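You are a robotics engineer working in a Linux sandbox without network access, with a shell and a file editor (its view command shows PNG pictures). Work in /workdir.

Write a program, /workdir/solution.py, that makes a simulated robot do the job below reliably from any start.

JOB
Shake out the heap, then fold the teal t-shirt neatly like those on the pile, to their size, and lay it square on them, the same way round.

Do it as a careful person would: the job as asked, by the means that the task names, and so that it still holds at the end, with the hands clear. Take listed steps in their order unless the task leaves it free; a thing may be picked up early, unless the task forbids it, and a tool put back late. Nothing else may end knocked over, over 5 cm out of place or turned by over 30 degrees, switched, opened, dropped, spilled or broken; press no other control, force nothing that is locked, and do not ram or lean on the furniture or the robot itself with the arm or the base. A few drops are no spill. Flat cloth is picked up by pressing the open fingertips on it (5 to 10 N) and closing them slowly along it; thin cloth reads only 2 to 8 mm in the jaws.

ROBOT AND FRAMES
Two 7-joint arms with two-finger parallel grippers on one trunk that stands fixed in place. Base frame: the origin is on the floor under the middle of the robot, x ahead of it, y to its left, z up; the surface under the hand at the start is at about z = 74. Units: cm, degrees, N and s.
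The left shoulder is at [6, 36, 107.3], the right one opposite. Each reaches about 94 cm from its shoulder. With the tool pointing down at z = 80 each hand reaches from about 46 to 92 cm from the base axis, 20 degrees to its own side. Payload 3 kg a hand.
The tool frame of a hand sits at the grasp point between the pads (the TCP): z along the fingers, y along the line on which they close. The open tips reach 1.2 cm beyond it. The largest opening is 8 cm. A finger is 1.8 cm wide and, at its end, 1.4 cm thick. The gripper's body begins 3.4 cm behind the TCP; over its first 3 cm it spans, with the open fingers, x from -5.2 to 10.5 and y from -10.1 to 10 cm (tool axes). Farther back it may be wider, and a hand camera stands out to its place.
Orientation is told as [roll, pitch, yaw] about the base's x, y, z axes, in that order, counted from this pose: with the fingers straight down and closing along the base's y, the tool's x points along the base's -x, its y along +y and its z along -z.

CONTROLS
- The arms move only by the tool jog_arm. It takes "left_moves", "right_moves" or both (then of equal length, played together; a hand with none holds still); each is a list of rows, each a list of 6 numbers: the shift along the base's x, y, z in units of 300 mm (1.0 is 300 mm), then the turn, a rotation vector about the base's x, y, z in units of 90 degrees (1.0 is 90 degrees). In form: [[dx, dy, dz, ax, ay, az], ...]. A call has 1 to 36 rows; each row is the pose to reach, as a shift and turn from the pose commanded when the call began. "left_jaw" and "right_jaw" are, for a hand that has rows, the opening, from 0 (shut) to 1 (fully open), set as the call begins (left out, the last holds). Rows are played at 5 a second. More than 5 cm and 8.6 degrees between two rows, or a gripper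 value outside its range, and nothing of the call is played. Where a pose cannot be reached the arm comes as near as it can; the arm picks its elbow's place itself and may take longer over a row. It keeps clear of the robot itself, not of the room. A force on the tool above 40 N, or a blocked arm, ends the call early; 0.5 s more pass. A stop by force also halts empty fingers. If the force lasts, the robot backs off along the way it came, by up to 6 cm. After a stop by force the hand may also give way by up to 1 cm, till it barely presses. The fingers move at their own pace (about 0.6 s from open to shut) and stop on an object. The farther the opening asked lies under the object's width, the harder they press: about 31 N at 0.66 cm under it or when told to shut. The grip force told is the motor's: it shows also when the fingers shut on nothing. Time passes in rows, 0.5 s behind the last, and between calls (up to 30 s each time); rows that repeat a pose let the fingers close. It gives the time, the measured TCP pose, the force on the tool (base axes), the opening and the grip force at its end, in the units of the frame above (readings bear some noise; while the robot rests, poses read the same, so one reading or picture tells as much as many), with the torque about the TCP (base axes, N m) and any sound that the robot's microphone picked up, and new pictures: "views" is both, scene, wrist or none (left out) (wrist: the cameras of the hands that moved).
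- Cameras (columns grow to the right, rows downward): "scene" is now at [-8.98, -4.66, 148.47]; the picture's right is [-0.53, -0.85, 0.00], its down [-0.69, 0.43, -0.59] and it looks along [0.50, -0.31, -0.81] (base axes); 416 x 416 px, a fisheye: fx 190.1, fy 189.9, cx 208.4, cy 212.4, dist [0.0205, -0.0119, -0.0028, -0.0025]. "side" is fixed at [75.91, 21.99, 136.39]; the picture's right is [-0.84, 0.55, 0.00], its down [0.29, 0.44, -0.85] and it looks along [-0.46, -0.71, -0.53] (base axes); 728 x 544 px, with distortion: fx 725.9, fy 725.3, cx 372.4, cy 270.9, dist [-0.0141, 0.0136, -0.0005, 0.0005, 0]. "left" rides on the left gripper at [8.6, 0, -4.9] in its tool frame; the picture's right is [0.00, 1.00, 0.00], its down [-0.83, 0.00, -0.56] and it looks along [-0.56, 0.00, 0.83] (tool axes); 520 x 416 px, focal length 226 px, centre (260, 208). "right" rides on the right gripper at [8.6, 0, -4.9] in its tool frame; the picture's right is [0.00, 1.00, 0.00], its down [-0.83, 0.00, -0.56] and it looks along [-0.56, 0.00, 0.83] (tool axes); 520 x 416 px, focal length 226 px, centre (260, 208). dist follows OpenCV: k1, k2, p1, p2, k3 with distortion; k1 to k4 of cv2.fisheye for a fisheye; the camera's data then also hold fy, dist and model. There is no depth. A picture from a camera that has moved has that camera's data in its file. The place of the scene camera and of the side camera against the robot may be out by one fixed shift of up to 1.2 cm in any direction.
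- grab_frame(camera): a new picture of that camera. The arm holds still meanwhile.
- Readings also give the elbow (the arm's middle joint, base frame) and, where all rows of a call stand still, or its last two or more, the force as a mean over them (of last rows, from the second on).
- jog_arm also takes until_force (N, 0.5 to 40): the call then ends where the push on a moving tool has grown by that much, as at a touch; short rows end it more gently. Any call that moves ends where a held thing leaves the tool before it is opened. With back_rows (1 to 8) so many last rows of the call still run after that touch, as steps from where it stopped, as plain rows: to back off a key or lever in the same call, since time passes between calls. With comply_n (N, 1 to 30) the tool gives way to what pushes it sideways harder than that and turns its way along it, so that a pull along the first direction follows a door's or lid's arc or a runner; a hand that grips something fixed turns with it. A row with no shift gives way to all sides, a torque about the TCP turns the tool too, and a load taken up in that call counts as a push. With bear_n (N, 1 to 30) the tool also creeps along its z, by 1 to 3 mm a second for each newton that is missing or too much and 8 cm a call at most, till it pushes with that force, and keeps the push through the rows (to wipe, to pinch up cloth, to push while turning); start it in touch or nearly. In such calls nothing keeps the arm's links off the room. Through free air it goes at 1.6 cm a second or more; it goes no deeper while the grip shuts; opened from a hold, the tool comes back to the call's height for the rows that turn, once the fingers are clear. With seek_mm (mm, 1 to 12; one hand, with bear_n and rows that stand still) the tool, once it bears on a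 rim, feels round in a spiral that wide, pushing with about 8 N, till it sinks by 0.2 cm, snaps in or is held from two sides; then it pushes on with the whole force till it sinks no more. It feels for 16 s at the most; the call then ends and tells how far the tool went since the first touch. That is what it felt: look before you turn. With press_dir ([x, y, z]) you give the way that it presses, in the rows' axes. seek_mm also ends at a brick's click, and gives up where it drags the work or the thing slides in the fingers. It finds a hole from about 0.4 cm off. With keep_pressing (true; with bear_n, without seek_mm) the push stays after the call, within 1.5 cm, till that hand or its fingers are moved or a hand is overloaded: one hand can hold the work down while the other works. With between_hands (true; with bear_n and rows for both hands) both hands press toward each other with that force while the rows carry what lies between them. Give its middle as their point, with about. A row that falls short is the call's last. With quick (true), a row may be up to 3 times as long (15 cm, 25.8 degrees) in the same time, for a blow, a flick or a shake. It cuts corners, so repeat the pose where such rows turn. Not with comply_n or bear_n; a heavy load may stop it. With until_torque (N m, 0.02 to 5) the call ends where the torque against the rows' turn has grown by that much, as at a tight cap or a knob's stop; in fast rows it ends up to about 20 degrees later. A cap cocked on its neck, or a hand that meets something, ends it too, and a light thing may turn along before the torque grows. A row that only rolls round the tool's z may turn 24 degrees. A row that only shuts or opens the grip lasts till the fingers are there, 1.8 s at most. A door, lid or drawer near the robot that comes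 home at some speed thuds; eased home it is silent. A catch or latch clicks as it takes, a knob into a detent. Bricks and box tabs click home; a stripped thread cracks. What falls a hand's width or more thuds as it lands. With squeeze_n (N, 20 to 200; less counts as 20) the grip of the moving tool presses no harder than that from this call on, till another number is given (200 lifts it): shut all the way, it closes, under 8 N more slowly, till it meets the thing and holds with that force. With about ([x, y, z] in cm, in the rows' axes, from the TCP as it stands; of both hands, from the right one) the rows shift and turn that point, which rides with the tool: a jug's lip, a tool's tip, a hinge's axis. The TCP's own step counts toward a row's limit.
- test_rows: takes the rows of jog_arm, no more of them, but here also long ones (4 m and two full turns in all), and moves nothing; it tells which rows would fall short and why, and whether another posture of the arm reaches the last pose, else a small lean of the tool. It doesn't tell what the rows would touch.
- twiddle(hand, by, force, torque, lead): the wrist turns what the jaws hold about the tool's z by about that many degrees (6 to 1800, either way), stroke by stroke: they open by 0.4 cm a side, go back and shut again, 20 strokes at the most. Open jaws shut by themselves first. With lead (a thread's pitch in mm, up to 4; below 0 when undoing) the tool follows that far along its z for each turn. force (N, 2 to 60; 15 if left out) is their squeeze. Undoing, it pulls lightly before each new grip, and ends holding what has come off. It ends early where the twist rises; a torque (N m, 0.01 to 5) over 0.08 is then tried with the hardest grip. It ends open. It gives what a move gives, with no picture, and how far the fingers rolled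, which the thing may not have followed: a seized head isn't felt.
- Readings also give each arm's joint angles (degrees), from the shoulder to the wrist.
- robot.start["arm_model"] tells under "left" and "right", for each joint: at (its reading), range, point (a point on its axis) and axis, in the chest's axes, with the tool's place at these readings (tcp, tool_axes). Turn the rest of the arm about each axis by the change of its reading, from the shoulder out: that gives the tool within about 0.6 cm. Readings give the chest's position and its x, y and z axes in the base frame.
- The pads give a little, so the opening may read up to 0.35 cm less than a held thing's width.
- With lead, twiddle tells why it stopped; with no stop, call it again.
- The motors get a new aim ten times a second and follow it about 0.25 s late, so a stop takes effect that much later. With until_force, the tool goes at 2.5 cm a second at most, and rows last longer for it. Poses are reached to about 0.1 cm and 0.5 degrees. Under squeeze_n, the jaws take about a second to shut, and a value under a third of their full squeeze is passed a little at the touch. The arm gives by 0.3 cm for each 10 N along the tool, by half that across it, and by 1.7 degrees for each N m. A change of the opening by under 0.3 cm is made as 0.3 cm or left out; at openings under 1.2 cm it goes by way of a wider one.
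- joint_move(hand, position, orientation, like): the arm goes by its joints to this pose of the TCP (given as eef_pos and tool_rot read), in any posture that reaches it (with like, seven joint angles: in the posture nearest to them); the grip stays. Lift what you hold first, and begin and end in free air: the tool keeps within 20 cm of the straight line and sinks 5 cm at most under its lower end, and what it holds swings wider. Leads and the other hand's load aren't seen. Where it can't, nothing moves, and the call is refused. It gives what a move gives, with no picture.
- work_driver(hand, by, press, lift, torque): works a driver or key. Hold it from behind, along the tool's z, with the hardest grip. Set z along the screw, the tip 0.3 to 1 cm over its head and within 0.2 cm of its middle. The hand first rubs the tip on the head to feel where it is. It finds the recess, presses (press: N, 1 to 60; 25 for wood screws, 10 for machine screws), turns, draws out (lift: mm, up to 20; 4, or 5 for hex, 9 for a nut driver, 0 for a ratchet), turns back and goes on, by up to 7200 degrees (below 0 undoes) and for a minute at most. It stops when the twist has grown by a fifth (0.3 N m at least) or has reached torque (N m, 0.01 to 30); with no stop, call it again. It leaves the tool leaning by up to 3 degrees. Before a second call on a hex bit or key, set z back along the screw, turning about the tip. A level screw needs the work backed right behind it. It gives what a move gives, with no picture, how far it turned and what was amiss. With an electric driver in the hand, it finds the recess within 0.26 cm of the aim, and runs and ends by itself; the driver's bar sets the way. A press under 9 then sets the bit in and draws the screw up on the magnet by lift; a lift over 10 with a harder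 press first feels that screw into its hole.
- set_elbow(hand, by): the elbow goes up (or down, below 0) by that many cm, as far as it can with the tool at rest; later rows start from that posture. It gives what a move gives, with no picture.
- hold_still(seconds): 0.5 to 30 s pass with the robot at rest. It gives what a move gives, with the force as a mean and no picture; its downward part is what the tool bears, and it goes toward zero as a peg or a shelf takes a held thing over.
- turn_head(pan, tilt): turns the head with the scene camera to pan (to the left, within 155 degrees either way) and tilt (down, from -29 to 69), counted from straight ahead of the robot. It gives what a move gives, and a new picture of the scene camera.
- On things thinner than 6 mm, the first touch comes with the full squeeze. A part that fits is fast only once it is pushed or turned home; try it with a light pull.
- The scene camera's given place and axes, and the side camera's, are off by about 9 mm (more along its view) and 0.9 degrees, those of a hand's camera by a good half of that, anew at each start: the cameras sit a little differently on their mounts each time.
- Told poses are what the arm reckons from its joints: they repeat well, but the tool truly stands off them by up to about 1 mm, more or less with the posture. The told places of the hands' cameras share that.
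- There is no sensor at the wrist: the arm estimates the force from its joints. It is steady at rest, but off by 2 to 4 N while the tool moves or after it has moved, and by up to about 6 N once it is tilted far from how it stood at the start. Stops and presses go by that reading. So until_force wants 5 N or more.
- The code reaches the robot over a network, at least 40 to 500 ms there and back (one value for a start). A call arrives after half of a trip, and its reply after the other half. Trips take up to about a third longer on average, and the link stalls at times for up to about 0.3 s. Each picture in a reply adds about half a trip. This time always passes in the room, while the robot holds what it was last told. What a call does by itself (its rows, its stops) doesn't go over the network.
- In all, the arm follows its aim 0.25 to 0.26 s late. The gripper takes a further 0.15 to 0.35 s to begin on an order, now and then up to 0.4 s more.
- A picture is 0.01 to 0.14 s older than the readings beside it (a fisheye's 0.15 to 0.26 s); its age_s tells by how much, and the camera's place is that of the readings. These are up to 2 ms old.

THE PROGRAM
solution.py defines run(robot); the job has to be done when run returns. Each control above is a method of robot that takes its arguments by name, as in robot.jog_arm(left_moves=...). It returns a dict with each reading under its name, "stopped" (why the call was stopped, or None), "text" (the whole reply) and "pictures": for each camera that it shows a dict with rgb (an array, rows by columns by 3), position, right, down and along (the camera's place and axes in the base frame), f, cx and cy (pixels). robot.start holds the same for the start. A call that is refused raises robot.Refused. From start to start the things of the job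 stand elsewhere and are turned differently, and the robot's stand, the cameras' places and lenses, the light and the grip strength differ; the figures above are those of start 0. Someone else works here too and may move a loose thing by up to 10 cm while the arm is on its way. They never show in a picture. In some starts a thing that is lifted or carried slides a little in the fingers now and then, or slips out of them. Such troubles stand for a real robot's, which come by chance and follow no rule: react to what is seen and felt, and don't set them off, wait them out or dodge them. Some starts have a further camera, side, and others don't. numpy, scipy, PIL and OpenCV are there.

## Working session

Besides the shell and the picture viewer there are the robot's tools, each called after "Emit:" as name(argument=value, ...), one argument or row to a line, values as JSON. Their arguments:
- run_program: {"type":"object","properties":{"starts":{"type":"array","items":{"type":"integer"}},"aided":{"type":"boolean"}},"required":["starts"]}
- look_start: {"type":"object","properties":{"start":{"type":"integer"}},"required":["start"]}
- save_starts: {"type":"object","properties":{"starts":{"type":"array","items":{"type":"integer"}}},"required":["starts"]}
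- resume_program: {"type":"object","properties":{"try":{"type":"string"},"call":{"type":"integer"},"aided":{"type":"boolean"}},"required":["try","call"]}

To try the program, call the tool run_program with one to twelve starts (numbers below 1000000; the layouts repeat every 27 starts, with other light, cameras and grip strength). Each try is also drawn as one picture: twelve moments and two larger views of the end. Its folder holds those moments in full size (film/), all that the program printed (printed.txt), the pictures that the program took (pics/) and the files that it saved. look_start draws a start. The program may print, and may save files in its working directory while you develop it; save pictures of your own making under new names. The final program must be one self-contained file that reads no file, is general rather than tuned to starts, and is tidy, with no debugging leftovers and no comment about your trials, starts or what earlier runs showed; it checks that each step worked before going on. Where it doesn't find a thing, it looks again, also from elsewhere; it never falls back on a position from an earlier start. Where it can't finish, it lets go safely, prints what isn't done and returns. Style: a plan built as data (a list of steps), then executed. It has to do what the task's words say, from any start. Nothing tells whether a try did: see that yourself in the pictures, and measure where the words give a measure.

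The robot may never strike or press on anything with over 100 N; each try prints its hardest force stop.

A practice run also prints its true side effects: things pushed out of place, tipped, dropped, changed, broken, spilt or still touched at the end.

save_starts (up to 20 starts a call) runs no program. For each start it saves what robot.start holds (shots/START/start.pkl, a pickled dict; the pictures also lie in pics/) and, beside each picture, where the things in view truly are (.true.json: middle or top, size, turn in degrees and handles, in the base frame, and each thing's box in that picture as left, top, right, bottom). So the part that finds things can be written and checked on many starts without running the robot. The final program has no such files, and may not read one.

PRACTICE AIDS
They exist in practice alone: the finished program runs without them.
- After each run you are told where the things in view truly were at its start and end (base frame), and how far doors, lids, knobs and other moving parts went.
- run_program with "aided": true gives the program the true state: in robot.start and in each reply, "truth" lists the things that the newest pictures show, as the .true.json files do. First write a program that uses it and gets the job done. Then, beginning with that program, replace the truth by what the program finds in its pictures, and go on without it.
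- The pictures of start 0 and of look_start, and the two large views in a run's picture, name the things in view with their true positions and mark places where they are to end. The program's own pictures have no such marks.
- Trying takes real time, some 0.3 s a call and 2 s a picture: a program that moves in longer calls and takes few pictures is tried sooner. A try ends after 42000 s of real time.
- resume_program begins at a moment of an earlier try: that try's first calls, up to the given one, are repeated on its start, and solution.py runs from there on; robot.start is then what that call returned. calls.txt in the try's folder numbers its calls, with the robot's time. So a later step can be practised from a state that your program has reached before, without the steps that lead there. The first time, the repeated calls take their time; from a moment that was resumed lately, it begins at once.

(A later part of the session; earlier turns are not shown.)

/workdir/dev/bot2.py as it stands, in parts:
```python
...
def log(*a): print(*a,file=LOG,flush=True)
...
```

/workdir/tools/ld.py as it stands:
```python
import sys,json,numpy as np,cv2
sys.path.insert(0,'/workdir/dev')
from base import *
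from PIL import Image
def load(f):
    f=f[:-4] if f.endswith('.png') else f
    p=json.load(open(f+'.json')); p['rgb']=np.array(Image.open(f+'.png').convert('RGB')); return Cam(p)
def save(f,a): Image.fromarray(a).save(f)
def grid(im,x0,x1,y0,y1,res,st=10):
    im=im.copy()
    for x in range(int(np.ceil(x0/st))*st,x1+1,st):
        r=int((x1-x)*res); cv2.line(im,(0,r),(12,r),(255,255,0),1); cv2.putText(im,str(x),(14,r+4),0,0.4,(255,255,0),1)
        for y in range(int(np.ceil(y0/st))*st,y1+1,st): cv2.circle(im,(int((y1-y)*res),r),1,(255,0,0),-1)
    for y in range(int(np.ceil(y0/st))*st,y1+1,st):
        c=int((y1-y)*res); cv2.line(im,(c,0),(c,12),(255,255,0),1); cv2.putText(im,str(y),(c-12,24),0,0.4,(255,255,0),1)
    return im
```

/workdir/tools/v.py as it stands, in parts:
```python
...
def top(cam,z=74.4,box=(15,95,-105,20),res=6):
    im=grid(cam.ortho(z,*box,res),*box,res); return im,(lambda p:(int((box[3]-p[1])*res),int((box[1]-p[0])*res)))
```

Emit:
run_program(
  starts=[0,2,3,5,6,8,1,11,12,17,15,9],
  aided=true,
)

```text
start 0: the program ran to its end; ended at 64 s after 19 calls; force stops 0; side effects: none; picture: runs/020_start0/film.png
truly, at the start (base frame, cm): teal t-shirt middle [58.0, -39.7, 78.4], its own corners (two of the hem, then the upper outer ends) [[48.6, -40.5, 74.4], [59.1, -37.9, 74.2], [50.0, -52.3, 75.2], [51.1, -33.8, 74.1]], the middle of its top edge [68.9, -42.9, 74.5], 12% lying open; folded teal t-shirt middle [53.8, -6.5, 76.9], turned -87.0 degrees; folded teal t-shirt middle [55.4, -5.8, 74.9], turned -90.0 degrees
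truly, at the end (base frame, cm): teal t-shirt middle [50.5, -64.8, 75.1], its own corners (two of the hem, then the upper outer ends) [[49.3, -40.6, 75.1], [41.3, -43.4, 74.1], [27.1, -88.6, 74.2], [55.6, -78.2, 74.9]], the middle of its top edge [59.9, -93.3, 74.2], 57% lying open; folded teal t-shirt middle [53.8, -6.5, 76.9], turned -87.0 degrees; folded teal t-shirt middle [55.4, -5.8, 74.9], turned -90.0 degrees
EXC

start 2: the program ran to its end; ended at 63 s after 23 calls; force stops 0; side effects: none; picture: runs/020_start2/film.png
truly, at the start (base frame, cm): teal t-shirt middle [58.0, -39.7, 78.4], its own corners (two of the hem, then the upper outer ends) [[48.6, -40.5, 74.4], [59.1, -37.9, 74.2], [50.0, -52.3, 75.2], [51.1, -33.8, 74.1]], the middle of its top edge [68.9, -42.9, 74.5], 12% lying open; folded teal t-shirt middle [47.5, -12.5, 76.9], turned -89.0 degrees; folded teal t-shirt middle [49.2, -12.0, 74.9], turned -92.0 degrees
truly, at the end (base frame, cm): teal t-shirt middle [52.8, -61.5, 75.2], its own corners (two of the hem, then the upper outer ends) [[46.9, -37.5, 74.2], [50.2, -46.4, 74.4], [28.9, -82.8, 74.1], [59.5, -74.7, 74.7]], the middle of its top edge [61.2, -88.3, 74.2], 52% lying open; folded teal t-shirt middle [47.5, -12.5, 76.9], turned -89.0 degrees; folded teal t-shirt middle [49.2, -12.0, 74.9], turned -92.0 degrees
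EXC

start 3: the program ran to its end; ended at 117 s after 46 calls; force stops 1, the hardest at 40 N; side effects: none; picture: runs/020_start3/film.png
truly, at the start (base frame, cm): teal t-shirt middle [58.0, -39.7, 78.4], its own corners (two of the hem, then the upper outer ends) [[48.6, -40.5, 74.4], [59.1, -37.9, 74.2], [50.0, -52.3, 75.2], [51.1, -33.8, 74.1]], the middle of its top edge [68.9, -42.9, 74.5], 12% lying open; folded teal t-shirt middle [55.4, -7.1, 76.9], turned -95.0 degrees; folded teal t-shirt middle [57.1, -7.4, 74.9], turned -97.0 degrees
truly, at the end (base frame, cm): teal t-shirt middle [63.7, -36.5, 77.0], its own corners (two of the hem, then the upper outer ends) [[61.6, -33.2, 74.1], [49.1, -42.2, 74.1], [77.2, -42.4, 74.5], [60.0, -35.0, 76.0]], the middle of its top edge [70.2, -45.4, 75.5], 17% lying open; folded teal t-shirt middle [55.1, -6.9, 76.9], turned -94.0 degrees; folded teal t-shirt middle [56.8, -7.2, 74.9], turned -97.0 degrees

start 5: the program ran to its end; ended at 139 s after 43 calls; force stops 1, the hardest at 40 N; side effects: none; picture: runs/020_start5/film.png
truly, at the start (base frame, cm): teal t-shirt middle [58.0, -39.7, 78.4], its own corners (two of the hem, then the upper outer ends) [[48.6, -40.5, 74.4], [59.1, -37.9, 74.2], [50.0, -52.3, 75.2], [51.1, -33.8, 74.1]], the middle of its top edge [68.9, -42.9, 74.5], 12% lying open; folded teal t-shirt middle [48.9, -7.8, 76.9], turned -88.0 degrees; folded teal t-shirt middle [50.5, -7.1, 74.9], turned -90.0 degrees; purple patch plug middle [56.5, 31.4, 74.6], turned 90.0 degrees
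truly, at the end (base frame, cm): teal t-shirt middle [58.9, -38.3, 77.2], its own corners (two of the hem, then the upper outer ends) [[56.9, -33.5, 74.2], [42.0, -44.2, 74.2], [72.7, -39.5, 74.4], [58.7, -37.0, 74.1]], the middle of its top edge [66.4, -43.7, 77.0], 16% lying open; folded teal t-shirt middle [48.8, -7.2, 76.9], turned -88.0 degrees; folded teal t-shirt middle [50.5, -6.6, 74.9], turned -91.0 degrees

start 6: the program ran to its end; ended at 121 s after 44 calls; force stops 1, the hardest at 40 N; side effects: none; picture: runs/020_start6/film.png
truly, at the start (base frame, cm): teal t-shirt middle [58.0, -39.7, 78.4], its own corners (two of the hem, then the upper outer ends) [[48.6, -40.5, 74.4], [59.1, -37.9, 74.2], [50.0, -52.3, 75.2], [51.1, -33.8, 74.1]], the middle of its top edge [68.9, -42.9, 74.5], 12% lying open; folded teal t-shirt middle [52.6, -7.5, 76.9], turned -88.0 degrees; folded teal t-shirt middle [54.3, -6.9, 74.9], turned -91.0 degrees
truly, at the end (base frame, cm): teal t-shirt middle [62.3, -36.7, 77.4], its own corners (two of the hem, then the upper outer ends) [[62.6, -49.5, 74.5], [48.5, -47.2, 74.2], [73.7, -38.8, 76.0], [59.1, -41.3, 76.8]], the middle of its top edge [67.9, -43.4, 76.9], 16% lying open; folded teal t-shirt middle [52.6, -7.5, 76.9], turned -88.0 degrees; folded teal t-shirt middle [54.3, -6.9, 74.9], turned -91.0 degrees

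start 8: the program ran to its end; ended at 53 s after 18 calls; force stops 0; side effects: none; picture: runs/020_start8/film.png
truly, at the start (base frame, cm): teal t-shirt middle [58.0, -39.7, 78.4], its own corners (two of the hem, then the upper outer ends) [[48.6, -40.5, 74.4], [59.1, -37.9, 74.2], [50.0, -52.3, 75.2], [51.1, -33.8, 74.1]], the middle of its top edge [68.9, -42.9, 74.5], 12% lying open; folded teal t-shirt middle [54.0, -9.4, 76.9], turned -84.0 degrees; folded teal t-shirt middle [55.5, -8.2, 74.9], turned -87.0 degrees
truly, at the end (base frame, cm): teal t-shirt middle [49.2, -61.6, 75.2], its own corners (two of the hem, then the upper outer ends) [[46.1, -38.5, 75.1], [46.5, -49.4, 74.1], [37.0, -80.0, 74.1], [53.8, -75.7, 74.5]], the middle of its top edge [52.0, -89.2, 74.2], 50% lying open; folded teal t-shirt middle [54.0, -9.4, 76.9], turned -84.0 degrees; folded teal t-shirt middle [55.5, -8.2, 74.9], turned -87.0 degrees
EXC

start 1: the program ran to its end; ended at 57 s after 18 calls; force stops 0; side effects: none; picture: runs/020_start1/film.png
truly, at the start (base frame, cm): teal t-shirt middle [58.0, -39.7, 78.4], its own corners (two of the hem, then the upper outer ends) [[48.6, -40.5, 74.4], [59.1, -37.9, 74.2], [50.0, -52.3, 75.2], [51.1, -33.8, 74.1]], the middle of its top edge [68.9, -42.9, 74.5], 12% lying open; folded teal t-shirt middle [43.2, -10.6, 76.9], turned -89.0 degrees; folded teal t-shirt middle [44.9, -10.1, 74.9], turned -91.0 degrees
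truly, at the end (base frame, cm): teal t-shirt middle [50.5, -61.4, 75.2], its own corners (two of the hem, then the upper outer ends) [[51.0, -42.5, 77.0], [46.8, -49.9, 74.1], [33.5, -82.9, 74.1], [56.8, -75.8, 74.5]], the middle of its top edge [56.2, -88.5, 74.5], 50% lying open; folded teal t-shirt middle [43.2, -10.6, 76.9], turned -89.0 degrees; folded teal t-shirt middle [44.9, -10.1, 74.9], turned -91.0 degrees
EXC

start 11: the program ran to its end; ended at 61 s after 18 calls; force stops 0; side effects: none; picture: runs/020_start11/film.png
truly, at the start (base frame, cm): teal t-shirt middle [58.0, -39.7, 78.4], its own corners (two of the hem, then the upper outer ends) [[48.6, -40.5, 74.4], [59.1, -37.9, 74.2], [50.0, -52.3, 75.2], [51.1, -33.8, 74.1]], the middle of its top edge [68.9, -42.9, 74.5], 12% lying open; folded teal t-shirt middle [47.9, -11.8, 76.9], turned -94.0 degrees; folded teal t-shirt middle [49.6, -12.0, 74.9], turned -96.0 degrees
truly, at the end (base frame, cm): teal t-shirt middle [50.3, -63.7, 75.2], its own corners (two of the hem, then the upper outer ends) [[47.5, -47.3, 76.7], [49.9, -46.3, 74.2], [32.6, -83.2, 74.1], [48.9, -73.9, 75.6]], the middle of its top edge [56.9, -91.4, 74.2], 47% lying open; folded teal t-shirt middle [47.9, -11.8, 76.9], turned -94.0 degrees; folded teal t-shirt middle [49.6, -12.0, 74.9], turned -96.0 degrees
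EXC

start 12: the program ran to its end; ended at 111 s after 40 calls; force stops 0; side effects: none; picture: runs/020_start12/film.png
truly, at the start (base frame, cm): teal t-shirt middle [58.0, -39.7, 78.4], its own corners (two of the hem, then the upper outer ends) [[48.6, -40.5, 74.4], [59.1, -37.9, 74.2], [50.0, -52.3, 75.2], [51.1, -33.8, 74.1]], the middle of its top edge [68.9, -42.9, 74.5], 12% lying open; folded teal t-shirt middle [52.9, -11.3, 76.9], turned -87.0 degrees; folded teal t-shirt middle [54.5, -10.6, 74.9], turned -90.0 degrees
truly, at the end (base frame, cm): teal t-shirt middle [55.0, -1.7, 80.0], its own corners (two of the hem, then the upper outer ends) [[63.2, 5.0, 76.0], [62.8, -3.8, 78.6], [67.7, 2.7, 77.7], [64.7, -9.4, 78.3]], the middle of its top edge [68.7, 1.5, 77.0], 19% lying open; folded teal t-shirt middle [52.9, -11.3, 76.9], turned -88.0 degrees; folded teal t-shirt middle [54.6, -10.6, 74.9], turned -90.0 degrees

start 17: the program ran to its end; ended at 121 s after 42 calls; force stops 0; side effects: none; picture: runs/020_start17/film.png
truly, at the start (base frame, cm): teal t-shirt middle [58.0, -39.7, 78.4], its own corners (two of the hem, then the upper outer ends) [[48.6, -40.5, 74.4], [59.1, -37.9, 74.2], [50.0, -52.3, 75.2], [51.1, -33.8, 74.1]], the middle of its top edge [68.9, -42.9, 74.5], 12% lying open; folded teal t-shirt middle [57.9, -9.8, 76.9], turned -99.0 degrees; folded teal t-shirt middle [59.5, -9.8, 74.9], turned -101.0 degrees
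truly, at the end (base frame, cm): teal t-shirt middle [63.5, -40.1, 77.3], its own corners (two of the hem, then the upper outer ends) [[47.5, -31.4, 74.2], [46.5, -44.6, 74.1], [75.2, -44.4, 75.7], [64.6, -34.3, 74.1]], the middle of its top edge [67.9, -47.4, 74.2], 16% lying open; folded teal t-shirt middle [57.6, -9.5, 76.9], turned -97.0 degrees; folded teal t-shirt middle [59.3, -9.6, 74.9], turned -100.0 degrees

start 15: the program ran to its end; ended at 58 s after 19 calls; force stops 0; side effects: none; picture: runs/020_start15/film.png
truly, at the start (base frame, cm): teal t-shirt middle [58.0, -39.7, 78.4], its own corners (two of the hem, then the upper outer ends) [[48.6, -40.5, 74.4], [59.1, -37.9, 74.2], [50.0, -52.3, 75.2], [51.1, -33.8, 74.1]], the middle of its top edge [68.9, -42.9, 74.5], 12% lying open; folded teal t-shirt middle [49.7, -12.7, 76.9], turned -86.0 degrees; folded teal t-shirt middle [51.2, -11.8, 74.9], turned -88.0 degrees
truly, at the end (base frame, cm): teal t-shirt middle [55.6, -68.1, 75.1], its own corners (two of the hem, then the upper outer ends) [[68.9, -66.9, 76.4], [50.4, -49.9, 74.1], [28.5, -84.9, 74.3], [60.8, -81.0, 74.5]], the middle of its top edge [59.9, -95.1, 74.2], 57% lying open; folded teal t-shirt middle [49.7, -12.7, 76.9], turned -86.0 degrees; folded teal t-shirt middle [51.2, -11.8, 74.9], turned -88.0 degrees
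EXC

start 9: the program ran to its end; ended at 64 s after 19 calls; force stops 0; side effects: none; picture: runs/020_start9/film.png
truly, at the start (base frame, cm): teal t-shirt middle [58.0, -39.7, 78.4], its own corners (two of the hem, then the upper outer ends) [[48.6, -40.5, 74.4], [59.1, -37.9, 74.2], [50.0, -52.3, 75.2], [51.1, -33.8, 74.1]], the middle of its top edge [68.9, -42.9, 74.5], 12% lying open; folded teal t-shirt middle [45.4, -12.9, 76.9], turned -89.0 degrees; folded teal t-shirt middle [47.1, -12.3, 74.9], turned -91.0 degrees
truly, at the end (base frame, cm): teal t-shirt middle [50.5, -63.7, 75.1], its own corners (two of the hem, then the upper outer ends) [[52.5, -44.1, 76.3], [45.4, -52.7, 74.5], [34.8, -83.8, 74.1], [54.2, -76.3, 74.5]], the middle of its top edge [54.8, -91.4, 74.3], 52% lying open; folded teal t-shirt middle [45.4, -12.9, 76.9], turned -89.0 degrees; folded teal t-shirt middle [47.1, -12.3, 74.9], turned -91.0 degrees
EXC
```

```bash
cd /workdir; cat runs/020_start0/log.txt | grep -v "^      J" | cut -c1-260; ls runs/020_start0
```

```text
start 0 {'rows': 6, 'u': 18, 'slow': False, 'po': 8, 'pf': 7, 'last': 'F', 'across': False, 'half': 10.5, 'lo': 8, 'lf': 7}
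#1 turn_head t=1.3 w=4  | l [40.92, -3.75, 104.59] F[0.0, 0.1, 0.0] o7.99 | r [37.16, -45.54, 104.01] F[0.3, 0.1, -0.3] o7.99
    T [[48.6, -40.5, 74.4], [59.1, -37.9, 74.2], [50.0, -52.3, 75.2], [51.1, -33.8, 74.1]] neck [68.9, -42.9, 74.5] open 0.12 top 88.4
    P [53.8, -6.5, 76.9] -87.0
#2 jog_arm t=4.6 w=9  | l [62.06, -9.89, 99.93] F[2.8, 2.4, 1.2] o7.99 | r [50.52, -51.54, 89.94] F[2.0, -0.7, -1.5] o7.99
    T [[48.6, -40.5, 74.4], [59.1, -37.9, 74.2], [50.0, -52.3, 75.2], [51.1, -33.8, 74.1]] neck [68.9, -42.9, 74.5] open 0.12 top 88.4
    P [53.8, -6.5, 76.9] -87.0
#3 tip near t=6.8 w=52  | l [62.04, -9.91, 99.97] F[2.1, 2.3, 0.9] o7.99 | r [50.51, -51.51, 76.58] F[-0.2, -1.0, -0.4] o7.99
#4 tip press t=8.5 w=111  | l [62.03, -9.93, 100.0] F[2.0, 2.5, 0.7] o7.99 | r [50.54, -51.48, 75.75] F[-1.1, -0.8, 5.5] o7.99
    T [[48.6, -40.5, 74.4], [59.1, -37.9, 74.2], [50.2, -52.3, 75.6], [51.1, -33.8, 74.1]] neck [68.9, -42.9, 74.5] open 0.12 top 88.4
    P [53.8, -6.5, 76.9] -87.0
#5 tip shut t=12.6 w=193  | l [62.02, -9.93, 100.0] F[2.0, 2.6, 0.4] o7.99 | r [50.61, -51.46, 75.76] F[1.0, 0.0, 5.8] o0.48
    T [[48.1, -40.4, 74.4], [58.9, -38.5, 74.2], [50.5, -52.0, 75.8], [51.0, -33.7, 74.1]] neck [68.8, -43.8, 74.4] open 0.12 top 88.1
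    P [53.8, -6.5, 76.9] -87.0
#6 hang t=17.2 w=394  | l [62.03, -9.97, 100.02] F[1.1, 1.6, 1.5] o7.99 | r [41.85, -27.99, 165.7] F[1.9, -0.8, -1.3] o0.44
    T [[40.6, -23.8, 90.0], [42.3, -31.4, 113.4], [41.7, -28.1, 165.1], [41.1, -31.9, 100.6]] neck [38.6, -19.9, 135.0] open 0.07 top 167.9
    P [53.8, -6.5, 76.9] -87.0
#7 look t=19.2 w=114  | l [51.21, -2.59, 100.03] F[2.1, 0.8, 0.0] o7.99 | r [41.82, -27.98, 165.7] F[0.2, -1.0, -1.3] o0.44
    T [[39.4, -24.2, 90.0], [41.3, -31.6, 113.4], [41.7, -28.1, 165.1], [40.0, -32.0, 100.6]] neck [38.4, -19.7, 135.0] open 0.07 top 167.9
    P [53.8, -6.5, 76.9] -87.0
tips [array([ 39. , -25.6,  89.5])]
aim [ 39.  -25.6  89.5]
#8 reach t=21.6 w=106  | l [37.74, -28.31, 92.47] F[-0.4, 4.1, -0.4] o7.99 | r [41.85, -27.99, 165.7] F[0.7, 0.0, -1.4] o0.44
    T [[36.8, -28.5, 90.3], [41.3, -32.4, 113.5], [41.7, -28.1, 165.1], [40.0, -33.0, 100.7]] neck [37.7, -20.8, 134.9] open 0.06 top 167.9
    P [53.8, -6.5, 76.9] -87.0
#9 shut t=28.4 w=336  | l [37.72, -28.3, 92.47] F[-0.5, 3.8, -0.4] o0.37 | r [41.84, -27.99, 165.7] F[0.7, -0.2, -1.8] o0.44
    T [[37.8, -28.5, 90.4], [41.4, -31.8, 113.4], [41.7, -28.1, 165.1], [40.1, -32.3, 100.6]] neck [37.8, -20.3, 135.0] open 0.06 top 167.9
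    P [53.8, -6.5, 76.9] -87.0
L 72.84646140067017
#10 stretch t=33.2 w=253  | l [31.01, -21.05, 126.98] F[-0.1, -0.7, -1.7] o0.37 | r [31.02, -93.85, 126.99] F[1.3, 0.2, 0.2] o0.44
    T [[30.6, -19.7, 125.4], [31.4, -51.1, 94.9], [30.7, -93.8, 126.6], [34.1, -45.3, 82.7]] neck [30.9, -80.1, 97.2] open 0.12 top 128.7
#11 lay t=36.3 w=141  | l [61.95, -20.91, 91.04] F[-0.4, 0.5, -1.9] o0.37 | r [62.03, -93.8, 91.15] F[2.3, 1.0, 1.0] o0.44
#12 release+look t=39.8 w=359  | l [61.9, -20.96, 91.0] F[-0.7, 0.9, -1.2] o0.37 | r [40.02, -66.07, 121.84] F[-0.9, 0.1, -1.0] o3.64
    T [[61.5, -19.6, 89.5], [43.3, -49.7, 74.6], [67.2, -91.6, 76.0], [31.4, -45.4, 74.3]] neck [47.5, -78.3, 74.2] open 0.44 top 92.7
    P [53.8, -6.5, 76.9] -87.0
collar [ 45.64168606 -79.47159697] -134.4907364003411 0.24654347728374992 truth [ 46.32069012 -79.52442975] -133.92464441605125
edge 4.7
#13 shoulder near t=42.9 w=299  | l [61.96, -20.98, 91.03] F[-1.1, 1.8, -2.0] o0.37 | r [38.98, -62.07, 76.53] F[1.3, 0.5, -1.1] o7.99
#14 shoulder press t=44.7 w=173  | l [61.95, -20.97, 91.03] F[-1.1, 1.8, -2.1] o0.37 | r [39.03, -62.06, 75.48] F[1.3, 0.6, 3.9] o7.96
    T [[61.6, -19.6, 89.5], [43.3, -49.7, 74.6], [67.2, -91.6, 76.0], [31.4, -45.4, 74.3]] neck [47.5, -78.3, 74.2] open 0.44 top 92.7
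    P [53.8, -6.5, 76.9] -87.0
#15 shoulder shut t=48.7 w=402  | l [61.94, -20.97, 91.03] F[-1.5, 1.6, -2.1] o0.37 | r [39.04, -62.06, 75.49] F[-0.1, 0.2, 7.0] o0.41
    T [[61.6, -19.6, 89.5], [39.9, -51.0, 74.6], [67.5, -91.4, 76.0], [28.0, -48.1, 74.3]] neck [46.9, -79.1, 74.2] open 0.45 top 92.7
    P [53.8, -6.5, 76.9] -87.0
#16 side hang t=53.1 w=421  | l [40.34, -30.52, 130.09] F[-0.3, 0.4, -2.5] o0.37 | r [30.98, -81.98, 131.98] F[0.8, 0.2, 0.2] o0.41
    T [[42.3, -30.2, 129.7], [46.4, -37.2, 93.1], [25.7, -84.8, 79.5], [27.6, -76.2, 117.3]] neck [25.6, -90.0, 117.3] open 0.11 top 133.2
#17 set_elbow t=55.1 w=152  | l [40.38, -30.5, 130.08] F[-0.3, -0.1, -3.0] o0.37 | r [31.01, -81.97, 131.98] F[0.1, 0.9, -0.2] o0.41
#18 lay t=59.9 w=311  | l [56.59, -34.69, 93.98] F[-1.4, 0.1, -1.5] o0.37 | r [67.46, -84.96, 81.1] F[0.7, 1.1, -0.1] o0.41
#19 release+look t=63.9 w=143  | l [40.01, -10.02, 100.06] F[1.0, 1.2, 0.4] o3.57 | r [41.95, -64.12, 127.98] F[0.5, 0.1, -1.2] o3.6
    T [[49.3, -40.6, 75.1], [41.3, -43.4, 74.1], [27.1, -88.6, 74.2], [55.6, -78.2, 74.9]] neck [59.9, -93.3, 74.2] open 0.57 top 80.7
    P [53.8, -6.5, 76.9] -87.0
Traceback (most recent call last):
  File "solution.py", line 444, in run
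    plan=diagonal(b,V); plan=sideways(b,V,plan); strip=sides(b,V,plan); length(b,V,strip)
                                                       ~~~~~^^^^^^^^^^
  File "solution.py", line 390, in sides
    n=np.array(b.tr['neck'][:2]); Hr=np.array(b.tr['own_corners'][1][:2]); assert 57<np.linalg.norm(n-Hr)<70
                                                                                  ^^^^^^^^^^^^^^^^^^^^^^^^^^
AssertionError

calls.txt
film
film.png
log.txt
p001_scene.json
p001_scene.png
p002_left.json
p002_left.png
p002_right.json
p002_right.png
p002_scene.json
p002_scene.png
p004_right.json
p004_right.png
p005_right.json
p005_right.png
p006_left.json
p006_left.png
p006_right.json
p006_right.png
p006_scene.json
p006_scene.png
p007_left.json
p007_left.png
p007_scene.json
p007_scene.png
p008_left.json
p008_left.png
p009_left.json
p009_left.png
p010_scene.json
p010_scene.png
p012_right.json
p012_right.png
p012_scene.json
p012_scene.png
p014_right.json
p014_right.png
p015_right.json
p015_right.png
p016_scene.json
p016_scene.png
p019_left.json
p019_left.png
p019_right.json
p019_right.png
p019_scene.json
p019_scene.png
pics
printed.txt
solution.py
```

View /workdir/runs/020_start0/film.png

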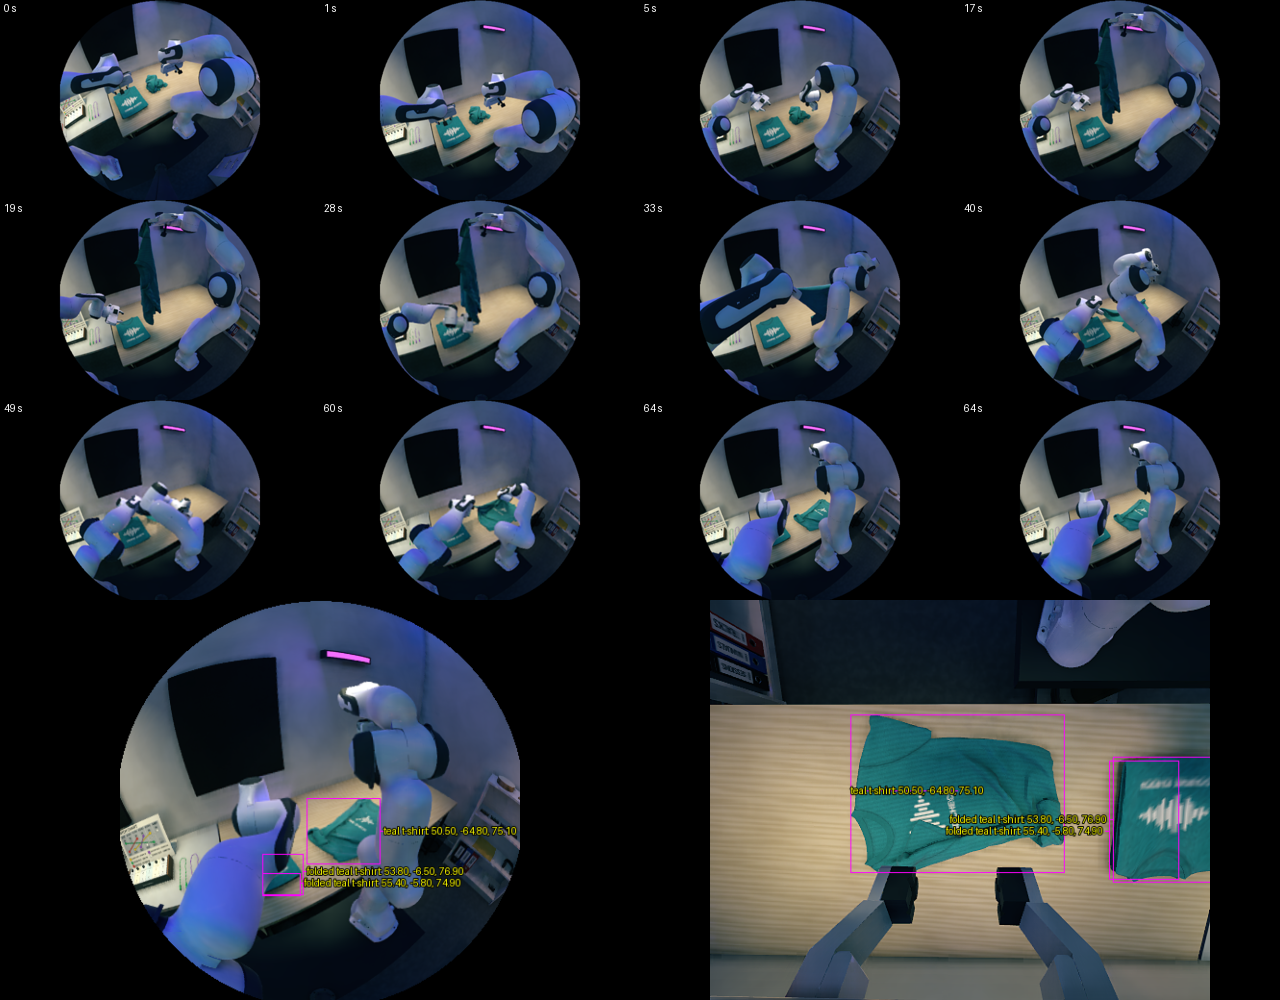

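```bash
cd /workdir; cat tools/v.py; cat tools/mont.py; for k in 0 2 3 5 6 8 1 11 12 17 15 9; do echo "== $k"; grep -E "^#|^start|^collar|^edge|^L |MISS|NOT|^side|^hem|^shoulder|^A " runs/020_start$k/log.txt | awk '{ if ($1 ~ /^#/) {printf "%s:%s ", $1, $2} else print }' ; echo; done | cut -c1-400
```

```text
import os,sys
sys.path.insert(0,'/workdir/tools')
from ld import load,save,grid
_d=os.getcwd(); os.makedirs('/tmp/dry',exist_ok=True); os.chdir('/tmp/dry')
for f in 'base kin keys bot2 bot3 tips flat'.split(): exec(open(f'/workdir/dev/{f}.py').read())
os.chdir(_d)
def top(cam,z=74.4,box=(15,95,-105,20),res=6):
    im=grid(cam.ortho(z,*box,res),*box,res); return im,(lambda p:(int((box[3]-p[1])*res),int((box[1]-p[0])*res)))
import sys
from PIL import Image, ImageDraw
def mont(files,out,cols,w=None,labels=None):
    ims=[Image.open(f).convert('RGB') for f in files]
    if w: ims=[im.resize((w,int(im.height*w/im.width)),Image.LANCZOS) for im in ims]
    W=max(i.width for i in ims);H=max(i.height for i in ims)
    rows=(len(ims)+cols-1)//cols
    M=Image.new('RGB',(W*cols,H*rows))
    d=ImageDraw.Draw(M)
    for k,im in enumerate(ims):
        M.paste(im,((k%cols)*W,(k//cols)*H))
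        d.text(((k%cols)*W+3,(k//cols)*H+3),labels[k] if labels else files[k][-28:],fill=(255,255,0))
    M.save(out)
if __name__=='__main__':
    out=sys.argv[1];cols=int(sys.argv[2]);w=int(sys.argv[3])
    mont(sys.argv[4:],out,cols,w or None)
== 0
start 0 {'rows': 6, 'u': 18, 'slow': False, 'po': 8, 'pf': 7, 'last': 'F', 'across': False, 'half': 10.5, 'lo': 8, 'lf': 7}
#1:turn_head #2:jog_arm #3:tip #4:tip #5:tip #6:hang #7:look #8:reach #9:shut L 72.84646140067017
#10:stretch #11:lay #12:release+look collar [ 45.64168606 -79.47159697] -134.4907364003411 0.24654347728374992 truth [ 46.32069012 -79.52442975] -133.92464441605125
edge 4.7
#13:shoulder #14:shoulder #15:shoulder #16:side #17:set_elbow #18:lay #19:release+look 
== 2
start 2 {'rows': 1, 'u': 21, 'slow': True, 'po': 8, 'pf': 7, 'last': 'F', 'across': False, 'half': 10.5, 'lo': 8, 'lf': 7}
#1:turn_head #2:jog_arm #3:tip #4:tip #5:tip #6:hang #7:look #8:reach #9:shut L 72.37893934464195
#10:stretch #11:lay #12:release+look collar [ 46.81355776 -76.88193685] -133.1448913611622 0.23988306343629448 truth [ 47.42517557 -76.72873413] -133.71512155072998
edge 4.6000000000000005
#13:shoulder #14:shoulder #15:shoulder MISS ['right']
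#16:reopen #17:press #18:shut #19:side #20:set_elbow #21:lay #22:release+look #23:set_elbow 
== 3
start 3 {'rows': 1, 'u': 15, 'slow': True, 'po': 8, 'pf': 12, 'last': 'F', 'across': False, 'half': 10.5, 'lo': 8, 'lf': 12}
#1:turn_head #2:jog_arm #3:tip #4:tip #5:tip #6:hang #7:look #8:reach #9:shut L 72.87082867189113
#10:stretch #11:lay #12:release+look collar [ 48.74870687 -77.46342361] -133.64886176438452 0.18282775423757303 truth [ 48.71915218 -77.42294662] -133.99665415548859
edge 4.800000000000001
#13:shoulder #14:shoulder #15:shoulder #16:side #17:set_elbow #18:lay #19:release+look #20:set_elbow collar [ 53.31024241 -90.88665291] -83.29241989688381 0.1702271765683662 truth [ 53.64624022 -91.26278502] -102.01067832578335
side seam 10.100000000000001
hem 4.2
A [ 40.90690144 -81.90906232] C [ 51.58187569 -29.38096771]
shoulder 12.200000000000001
#21:AC #22:AC #23:AC #24:firm MISS ['left']
#25:reopen #26:press #27:shut #28:flap #29:grab_frame #30:side #31:grab_frame #32:release+look collar at 39.717858553121864 lateral -0.7178298656976494
#33:length #34:length #35:length #36:firm MISS ['left', 'right']
#37:reopen #38:press #39:shut #40:length #41:grab_frame #42:length #43:grab_frame #44:release+look #45:grab_frame #46:jog_arm 
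== 5
start 5 {'rows': 6, 'u': 24, 'slow': False, 'po': 8, 'pf': 7, 'last': 'F', 'across': False, 'half': 12.3, 'lo': 8, 'lf': 7}
#1:turn_head #2:jog_arm #3:tip #4:tip #5:tip #6:hang #7:look #8:reach #9:shut L 72.80124555558383
#10:stretch #11:lay #12:release+look collar [ 45.89577801 -79.54326566] -134.21133839028647 0.2280250577735121 truth [ 45.70725118 -79.01134233] -134.55687697711687
edge 4.6000000000000005
#13:shoulder #14:shoulder #15:shoulder #16:side #17:set_elbow #18:lay #19:release+look collar [ 59.39618278 -94.04252794] -79.55834393817351 0.26586131946203745 truth [ 59.43979284 -93.89243424] -95.40755034003017
side seam 11.3
hem 5.800000000000001
A [ 46.04277395 -86.55076761] C [ 49.1443565  -33.01131693]
shoulder 11.600000000000001
#20:AC #21:AC #22:AC MISS ['left']
#23:reopen #24:press #25:shut #26:flap #27:grab_frame #28:side #29:grab_frame #30:release+look collar at 37.792302576894315 lateral 0.9229730421539707
#31:length #32:length #33:length MISS ['left', 'right']
#34:reopen #35:press #36:shut #37:length #38:grab_frame #39:length #40:grab_frame #41:release+look #42:grab_frame #43:jog_arm 
== 6
start 6 {'rows': 6, 'u': 21, 'slow': False, 'po': 5, 'pf': 7, 'last': 'F', 'across': False, 'half': 10.5, 'lo': 5, 'lf': 7}
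#1:turn_head #2:jog_arm #3:tip #4:tip #5:tip #6:hang #7:look #8:reach #9:shut L 70.4970147259728
#10:stretch #11:lay #12:release+look collar [ 49.72774481 -79.38744769] -132.27142177314232 0.25914057871423096 truth [ 49.72221871 -78.62590018] -133.85315876441913
edge 4.2
#13:shoulder #14:shoulder #15:shoulder #16:side #17:set_elbow #18:lay #19:release+look collar [ 59.47001849 -96.38227578] -84.12115779475637 0.14516024870801214 truth [ 60.00141895 -95.7883618 ] -96.70817144801708
side seam 15.200000000000001
hem 7.1000000000000005
A [ 46.29009925 -88.58934766] C [ 52.55124285 -35.35629326]
shoulder 10.700000000000001
#20:AC NOT THERE
#21:nearer #22:AC #23:AC MISS ['left', 'right']
#24:reopen #25:press #26:shut #27:flap #28:grab_frame #29:side #30:grab_frame #31:release+look collar at 36.9681680713793 lateral -1.1168314378929625
#32:length #33:length #34:length MISS ['left', 'right']
#35:reopen #36:press #37:shut #38:length #39:grab_frame #40:length #41:grab_frame #42:release+look #43:grab_frame #44:jog_arm 
== 8
start 8 {'rows': 1, 'u': 18, 'slow': True, 'po': 8, 'pf': 7, 'last': 'F', 'across': True, 'half': 12.5, 'lo': 8, 'lf': 7}
#1:turn_head #2:jog_arm #3:tip #4:tip #5:tip #6:hang #7:look #8:reach #9:shut L 71.77720940932902
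#10:stretch #11:lay #12:release+look collar [ 47.93550742 -77.04413808] -131.13335345767408 0.2921746447768332 truth [ 47.34633825 -77.54862507] -132.73625443993856
edge 4.5
#13:shoulder #14:shoulder #15:shoulder #16:side #17:lay #18:release+look 
== 1
start 1 {'rows': 6, 'u': 21, 'slow': False, 'po': 6.5, 'pf': 7, 'last': 'F', 'across': True, 'half': 13, 'lo': 8, 'lf': 7}
#1:turn_head #2:jog_arm #3:tip #4:tip #5:tip #6:hang #7:look #8:reach #9:shut L 72.36274082135532
#10:stretch #11:lay #12:release+look collar [ 46.35080605 -78.08076548] -134.64260507291348 0.29225759670605234 truth [ 45.91024451 -77.41428246] -134.415465455963
edge 4.7
#13:shoulder #14:shoulder #15:shoulder #16:side #17:lay #18:release+look 
== 11
start 11 {'rows': 6, 'u': 15, 'slow': False, 'po': 8, 'pf': 4, 'last': 'F', 'across': False, 'half': 10.5, 'lo': 8, 'lf': 4}
#1:turn_head #2:jog_arm #3:tip #4:tip #5:tip #6:hang #7:look #8:reach #9:shut L 71.86627253078605
#10:stretch #11:lay #12:release+look collar [ 46.51428896 -78.43859255] -133.52126277355467 0.292379317637135 truth [ 46.22666748 -77.43015885] -133.64559412207743
edge 4.800000000000001
#13:shoulder #14:shoulder #15:shoulder #16:side #17:lay #18:release+look 
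== 12
start 12 {'rows': 1, 'u': 24, 'slow': False, 'po': 6.5, 'pf': 7, 'last': 'F', 'across': False, 'half': 11.2, 'lo': 6.5, 'lf': 10}
#1:turn_head #2:jog_arm #3:tip #4:tip #5:tip #6:hang #7:look #8:reach #9:shut L 71.77741071731887
#10:stretch #11:lay #12:release+look collar [ 37.27277242 -66.52851632] -150.03045378658163 0.36883397069108004 truth [ 46.05081681 -77.15274817] -132.5310855407268
edge 4.9
#13:shoulder #14:shoulder #15:shoulder #16:side #17:set_elbow #18:lay #19:release+look collar [ 55.93072233 -93.96344254] -86.87459999253645 0.13950908206749277 truth [ 56.21921775 -94.09036025] -96.10451916462202
side seam 13.600000000000001
hem 9.5
A [ 42.66943199 -86.30980428] C [ 48.10353367 -35.49956379]
shoulder 9.9
#20:AC #21:AC #22:AC #23:flap #24:grab_frame #25:side #26:grab_frame #27:release+look collar at 35.13533048060842 lateral 0.48651081061706286
#28:length #29:length #30:length MISS ['right']
#31:reopen #32:press #33:shut #34:length #35:grab_frame #36:length #37:grab_frame #38:release+look #39:grab_frame #40:jog_arm 
== 17
start 17 {'rows': 1, 'u': 18, 'slow': False, 'po': 8, 'pf': 10, 'last': 'F', 'across': False, 'half': 10.5, 'lo': 8, 'lf': 15}
#1:turn_head #2:jog_arm #3:tip #4:tip #5:tip #6:hang #7:look #8:reach #9:shut L 72.15225736341577
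#10:stretch #11:lay #12:release+look collar [ 46.02674263 -79.89572659] -133.3743184485765 0.2758270287360856 truth [ 46.12968793 -79.13303271] -133.50507826098877
edge 4.7
#13:shoulder #14:shoulder #15:shoulder #16:side #17:lay #18:release+look collar [ 56.22922199 -92.99494128] -80.03017324921568 0.16514029262580848 truth [ 56.61562404 -93.08997204] -96.22634402662361
side seam 10.8
hem 5.6000000000000005
A [ 42.98423512 -85.3131236 ] C [ 47.45906442 -31.88638319]
shoulder 11.600000000000001
#19:AC #20:AC #21:AC MISS ['left']
#22:reopen #23:press #24:shut #25:flap #26:grab_frame #27:side #28:grab_frame #29:release+look collar at 38.20723469006852 lateral -2.588128115810118
#30:length #31:length #32:length MISS ['left', 'right']
#33:reopen #34:press #35:shut #36:length #37:grab_frame #38:length #39:grab_frame #40:release+look #41:grab_frame #42:jog_arm 
== 15
start 15 {'rows': 1, 'u': 21, 'slow': False, 'po': 8, 'pf': 7, 'last': 'S', 'across': False, 'half': 10.5, 'lo': 8, 'lf': 7}
#1:turn_head #2:jog_arm #3:tip #4:tip #5:tip #6:hang #7:look #8:reach #9:shut L 72.20454249907634
#10:stretch #11:lay #12:release+look collar [ 46.12921394 -79.02974467] -134.1357434345046 0.2860401844538056 truth [ 46.4192252  -78.62301712] -133.99323351193962
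edge 4.800000000000001
#13:shoulder #14:shoulder #15:shoulder #16:side #17:set_elbow #18:lay #19:release+look 
== 9
start 9 {'rows': 6, 'u': 18, 'slow': False, 'po': 8, 'pf': 7, 'last': 'S', 'across': True, 'half': 12.5, 'lo': 8, 'lf': 7}
#1:turn_head #2:jog_arm #3:tip #4:tip #5:tip #6:hang #7:look #8:reach #9:shut L 71.91021613004617
#10:stretch #11:lay #12:release+look collar [ 45.65785261 -78.2308629 ] -134.20389831948762 0.2882999346509931 truth [ 46.41623161 -78.22011983] -134.13364320590549
edge 4.6000000000000005
#13:shoulder #14:shoulder #15:shoulder #16:side #17:set_elbow #18:lay #19:release+look 
```

```bash
cd /workdir; cat > tools/tops.py <<'E'
import sys,re,glob
exec(open('/workdir/tools/v.py').read())
from PIL import Image, ImageDraw
def calls(run,k,tag):
    return [int(m.group(1)) for m in re.finditer(r'^#(\d+) '+re.escape(tag),open(f'/workdir/runs/{run}_start{k}/log.txt').read(),re.M)]
def tops(run,ks,tag,idx,box,res,out,cols,z=74.4,cam='right',gain=1.6):
    ims=[]
    for k in ks:
        c=calls(run,k,tag)
        if len(c)<=idx: continue
        f=f'/workdir/runs/{run}_start{k}/p{c[idx]:03d}_{cam}'
        im,_=top(load(f),z,box,res); im=np.clip(im.astype(float)*gain,0,255).astype(np.uint8)
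        cv2.putText(im,str(k),(im.shape[1]-40,20),0,0.7,(255,255,0),2); ims.append(im)
    while len(ims)%cols: ims.append(ims[0]*0)
    Image.fromarray(np.vstack([np.hstack(ims[i:i+cols]) for i in range(0,len(ims),cols)])).save(out)
KS=[0,2,3,5,6,8,1,11,12,17,15,9]
E
cat tools/ld.py; python - <<'E'
exec(open('/workdir/tools/tops.py').read())
tops('020',KS,'release+look',1,(18,82,-105,-20),5,'/tmp/m23.png',4,gain=1.3)
tops('020',KS,'release+look',0,(18,82,-105,-20),5,'/tmp/m24.png',4,gain=1.3)
E
```

```text
import sys,json,numpy as np,cv2
sys.path.insert(0,'/workdir/dev')
from base import *
from PIL import Image
def load(f):
    f=f[:-4] if f.endswith('.png') else f
    p=json.load(open(f+'.json')); p['rgb']=np.array(Image.open(f+'.png').convert('RGB')); return Cam(p)
def save(f,a): Image.fromarray(a).save(f)
def grid(im,x0,x1,y0,y1,res,st=10):
    im=im.copy()
    for x in range(int(np.ceil(x0/st))*st,x1+1,st):
        r=int((x1-x)*res); cv2.line(im,(0,r),(12,r),(255,255,0),1); cv2.putText(im,str(x),(14,r+4),0,0.4,(255,255,0),1)
        for y in range(int(np.ceil(y0/st))*st,y1+1,st): cv2.circle(im,(int((y1-y)*res),r),1,(255,0,0),-1)
    for y in range(int(np.ceil(y0/st))*st,y1+1,st):
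        c=int((y1-y)*res); cv2.line(im,(c,0),(c,12),(255,255,0),1); cv2.putText(im,str(y),(c-12,24),0,0.4,(255,255,0),1)
    return im
```

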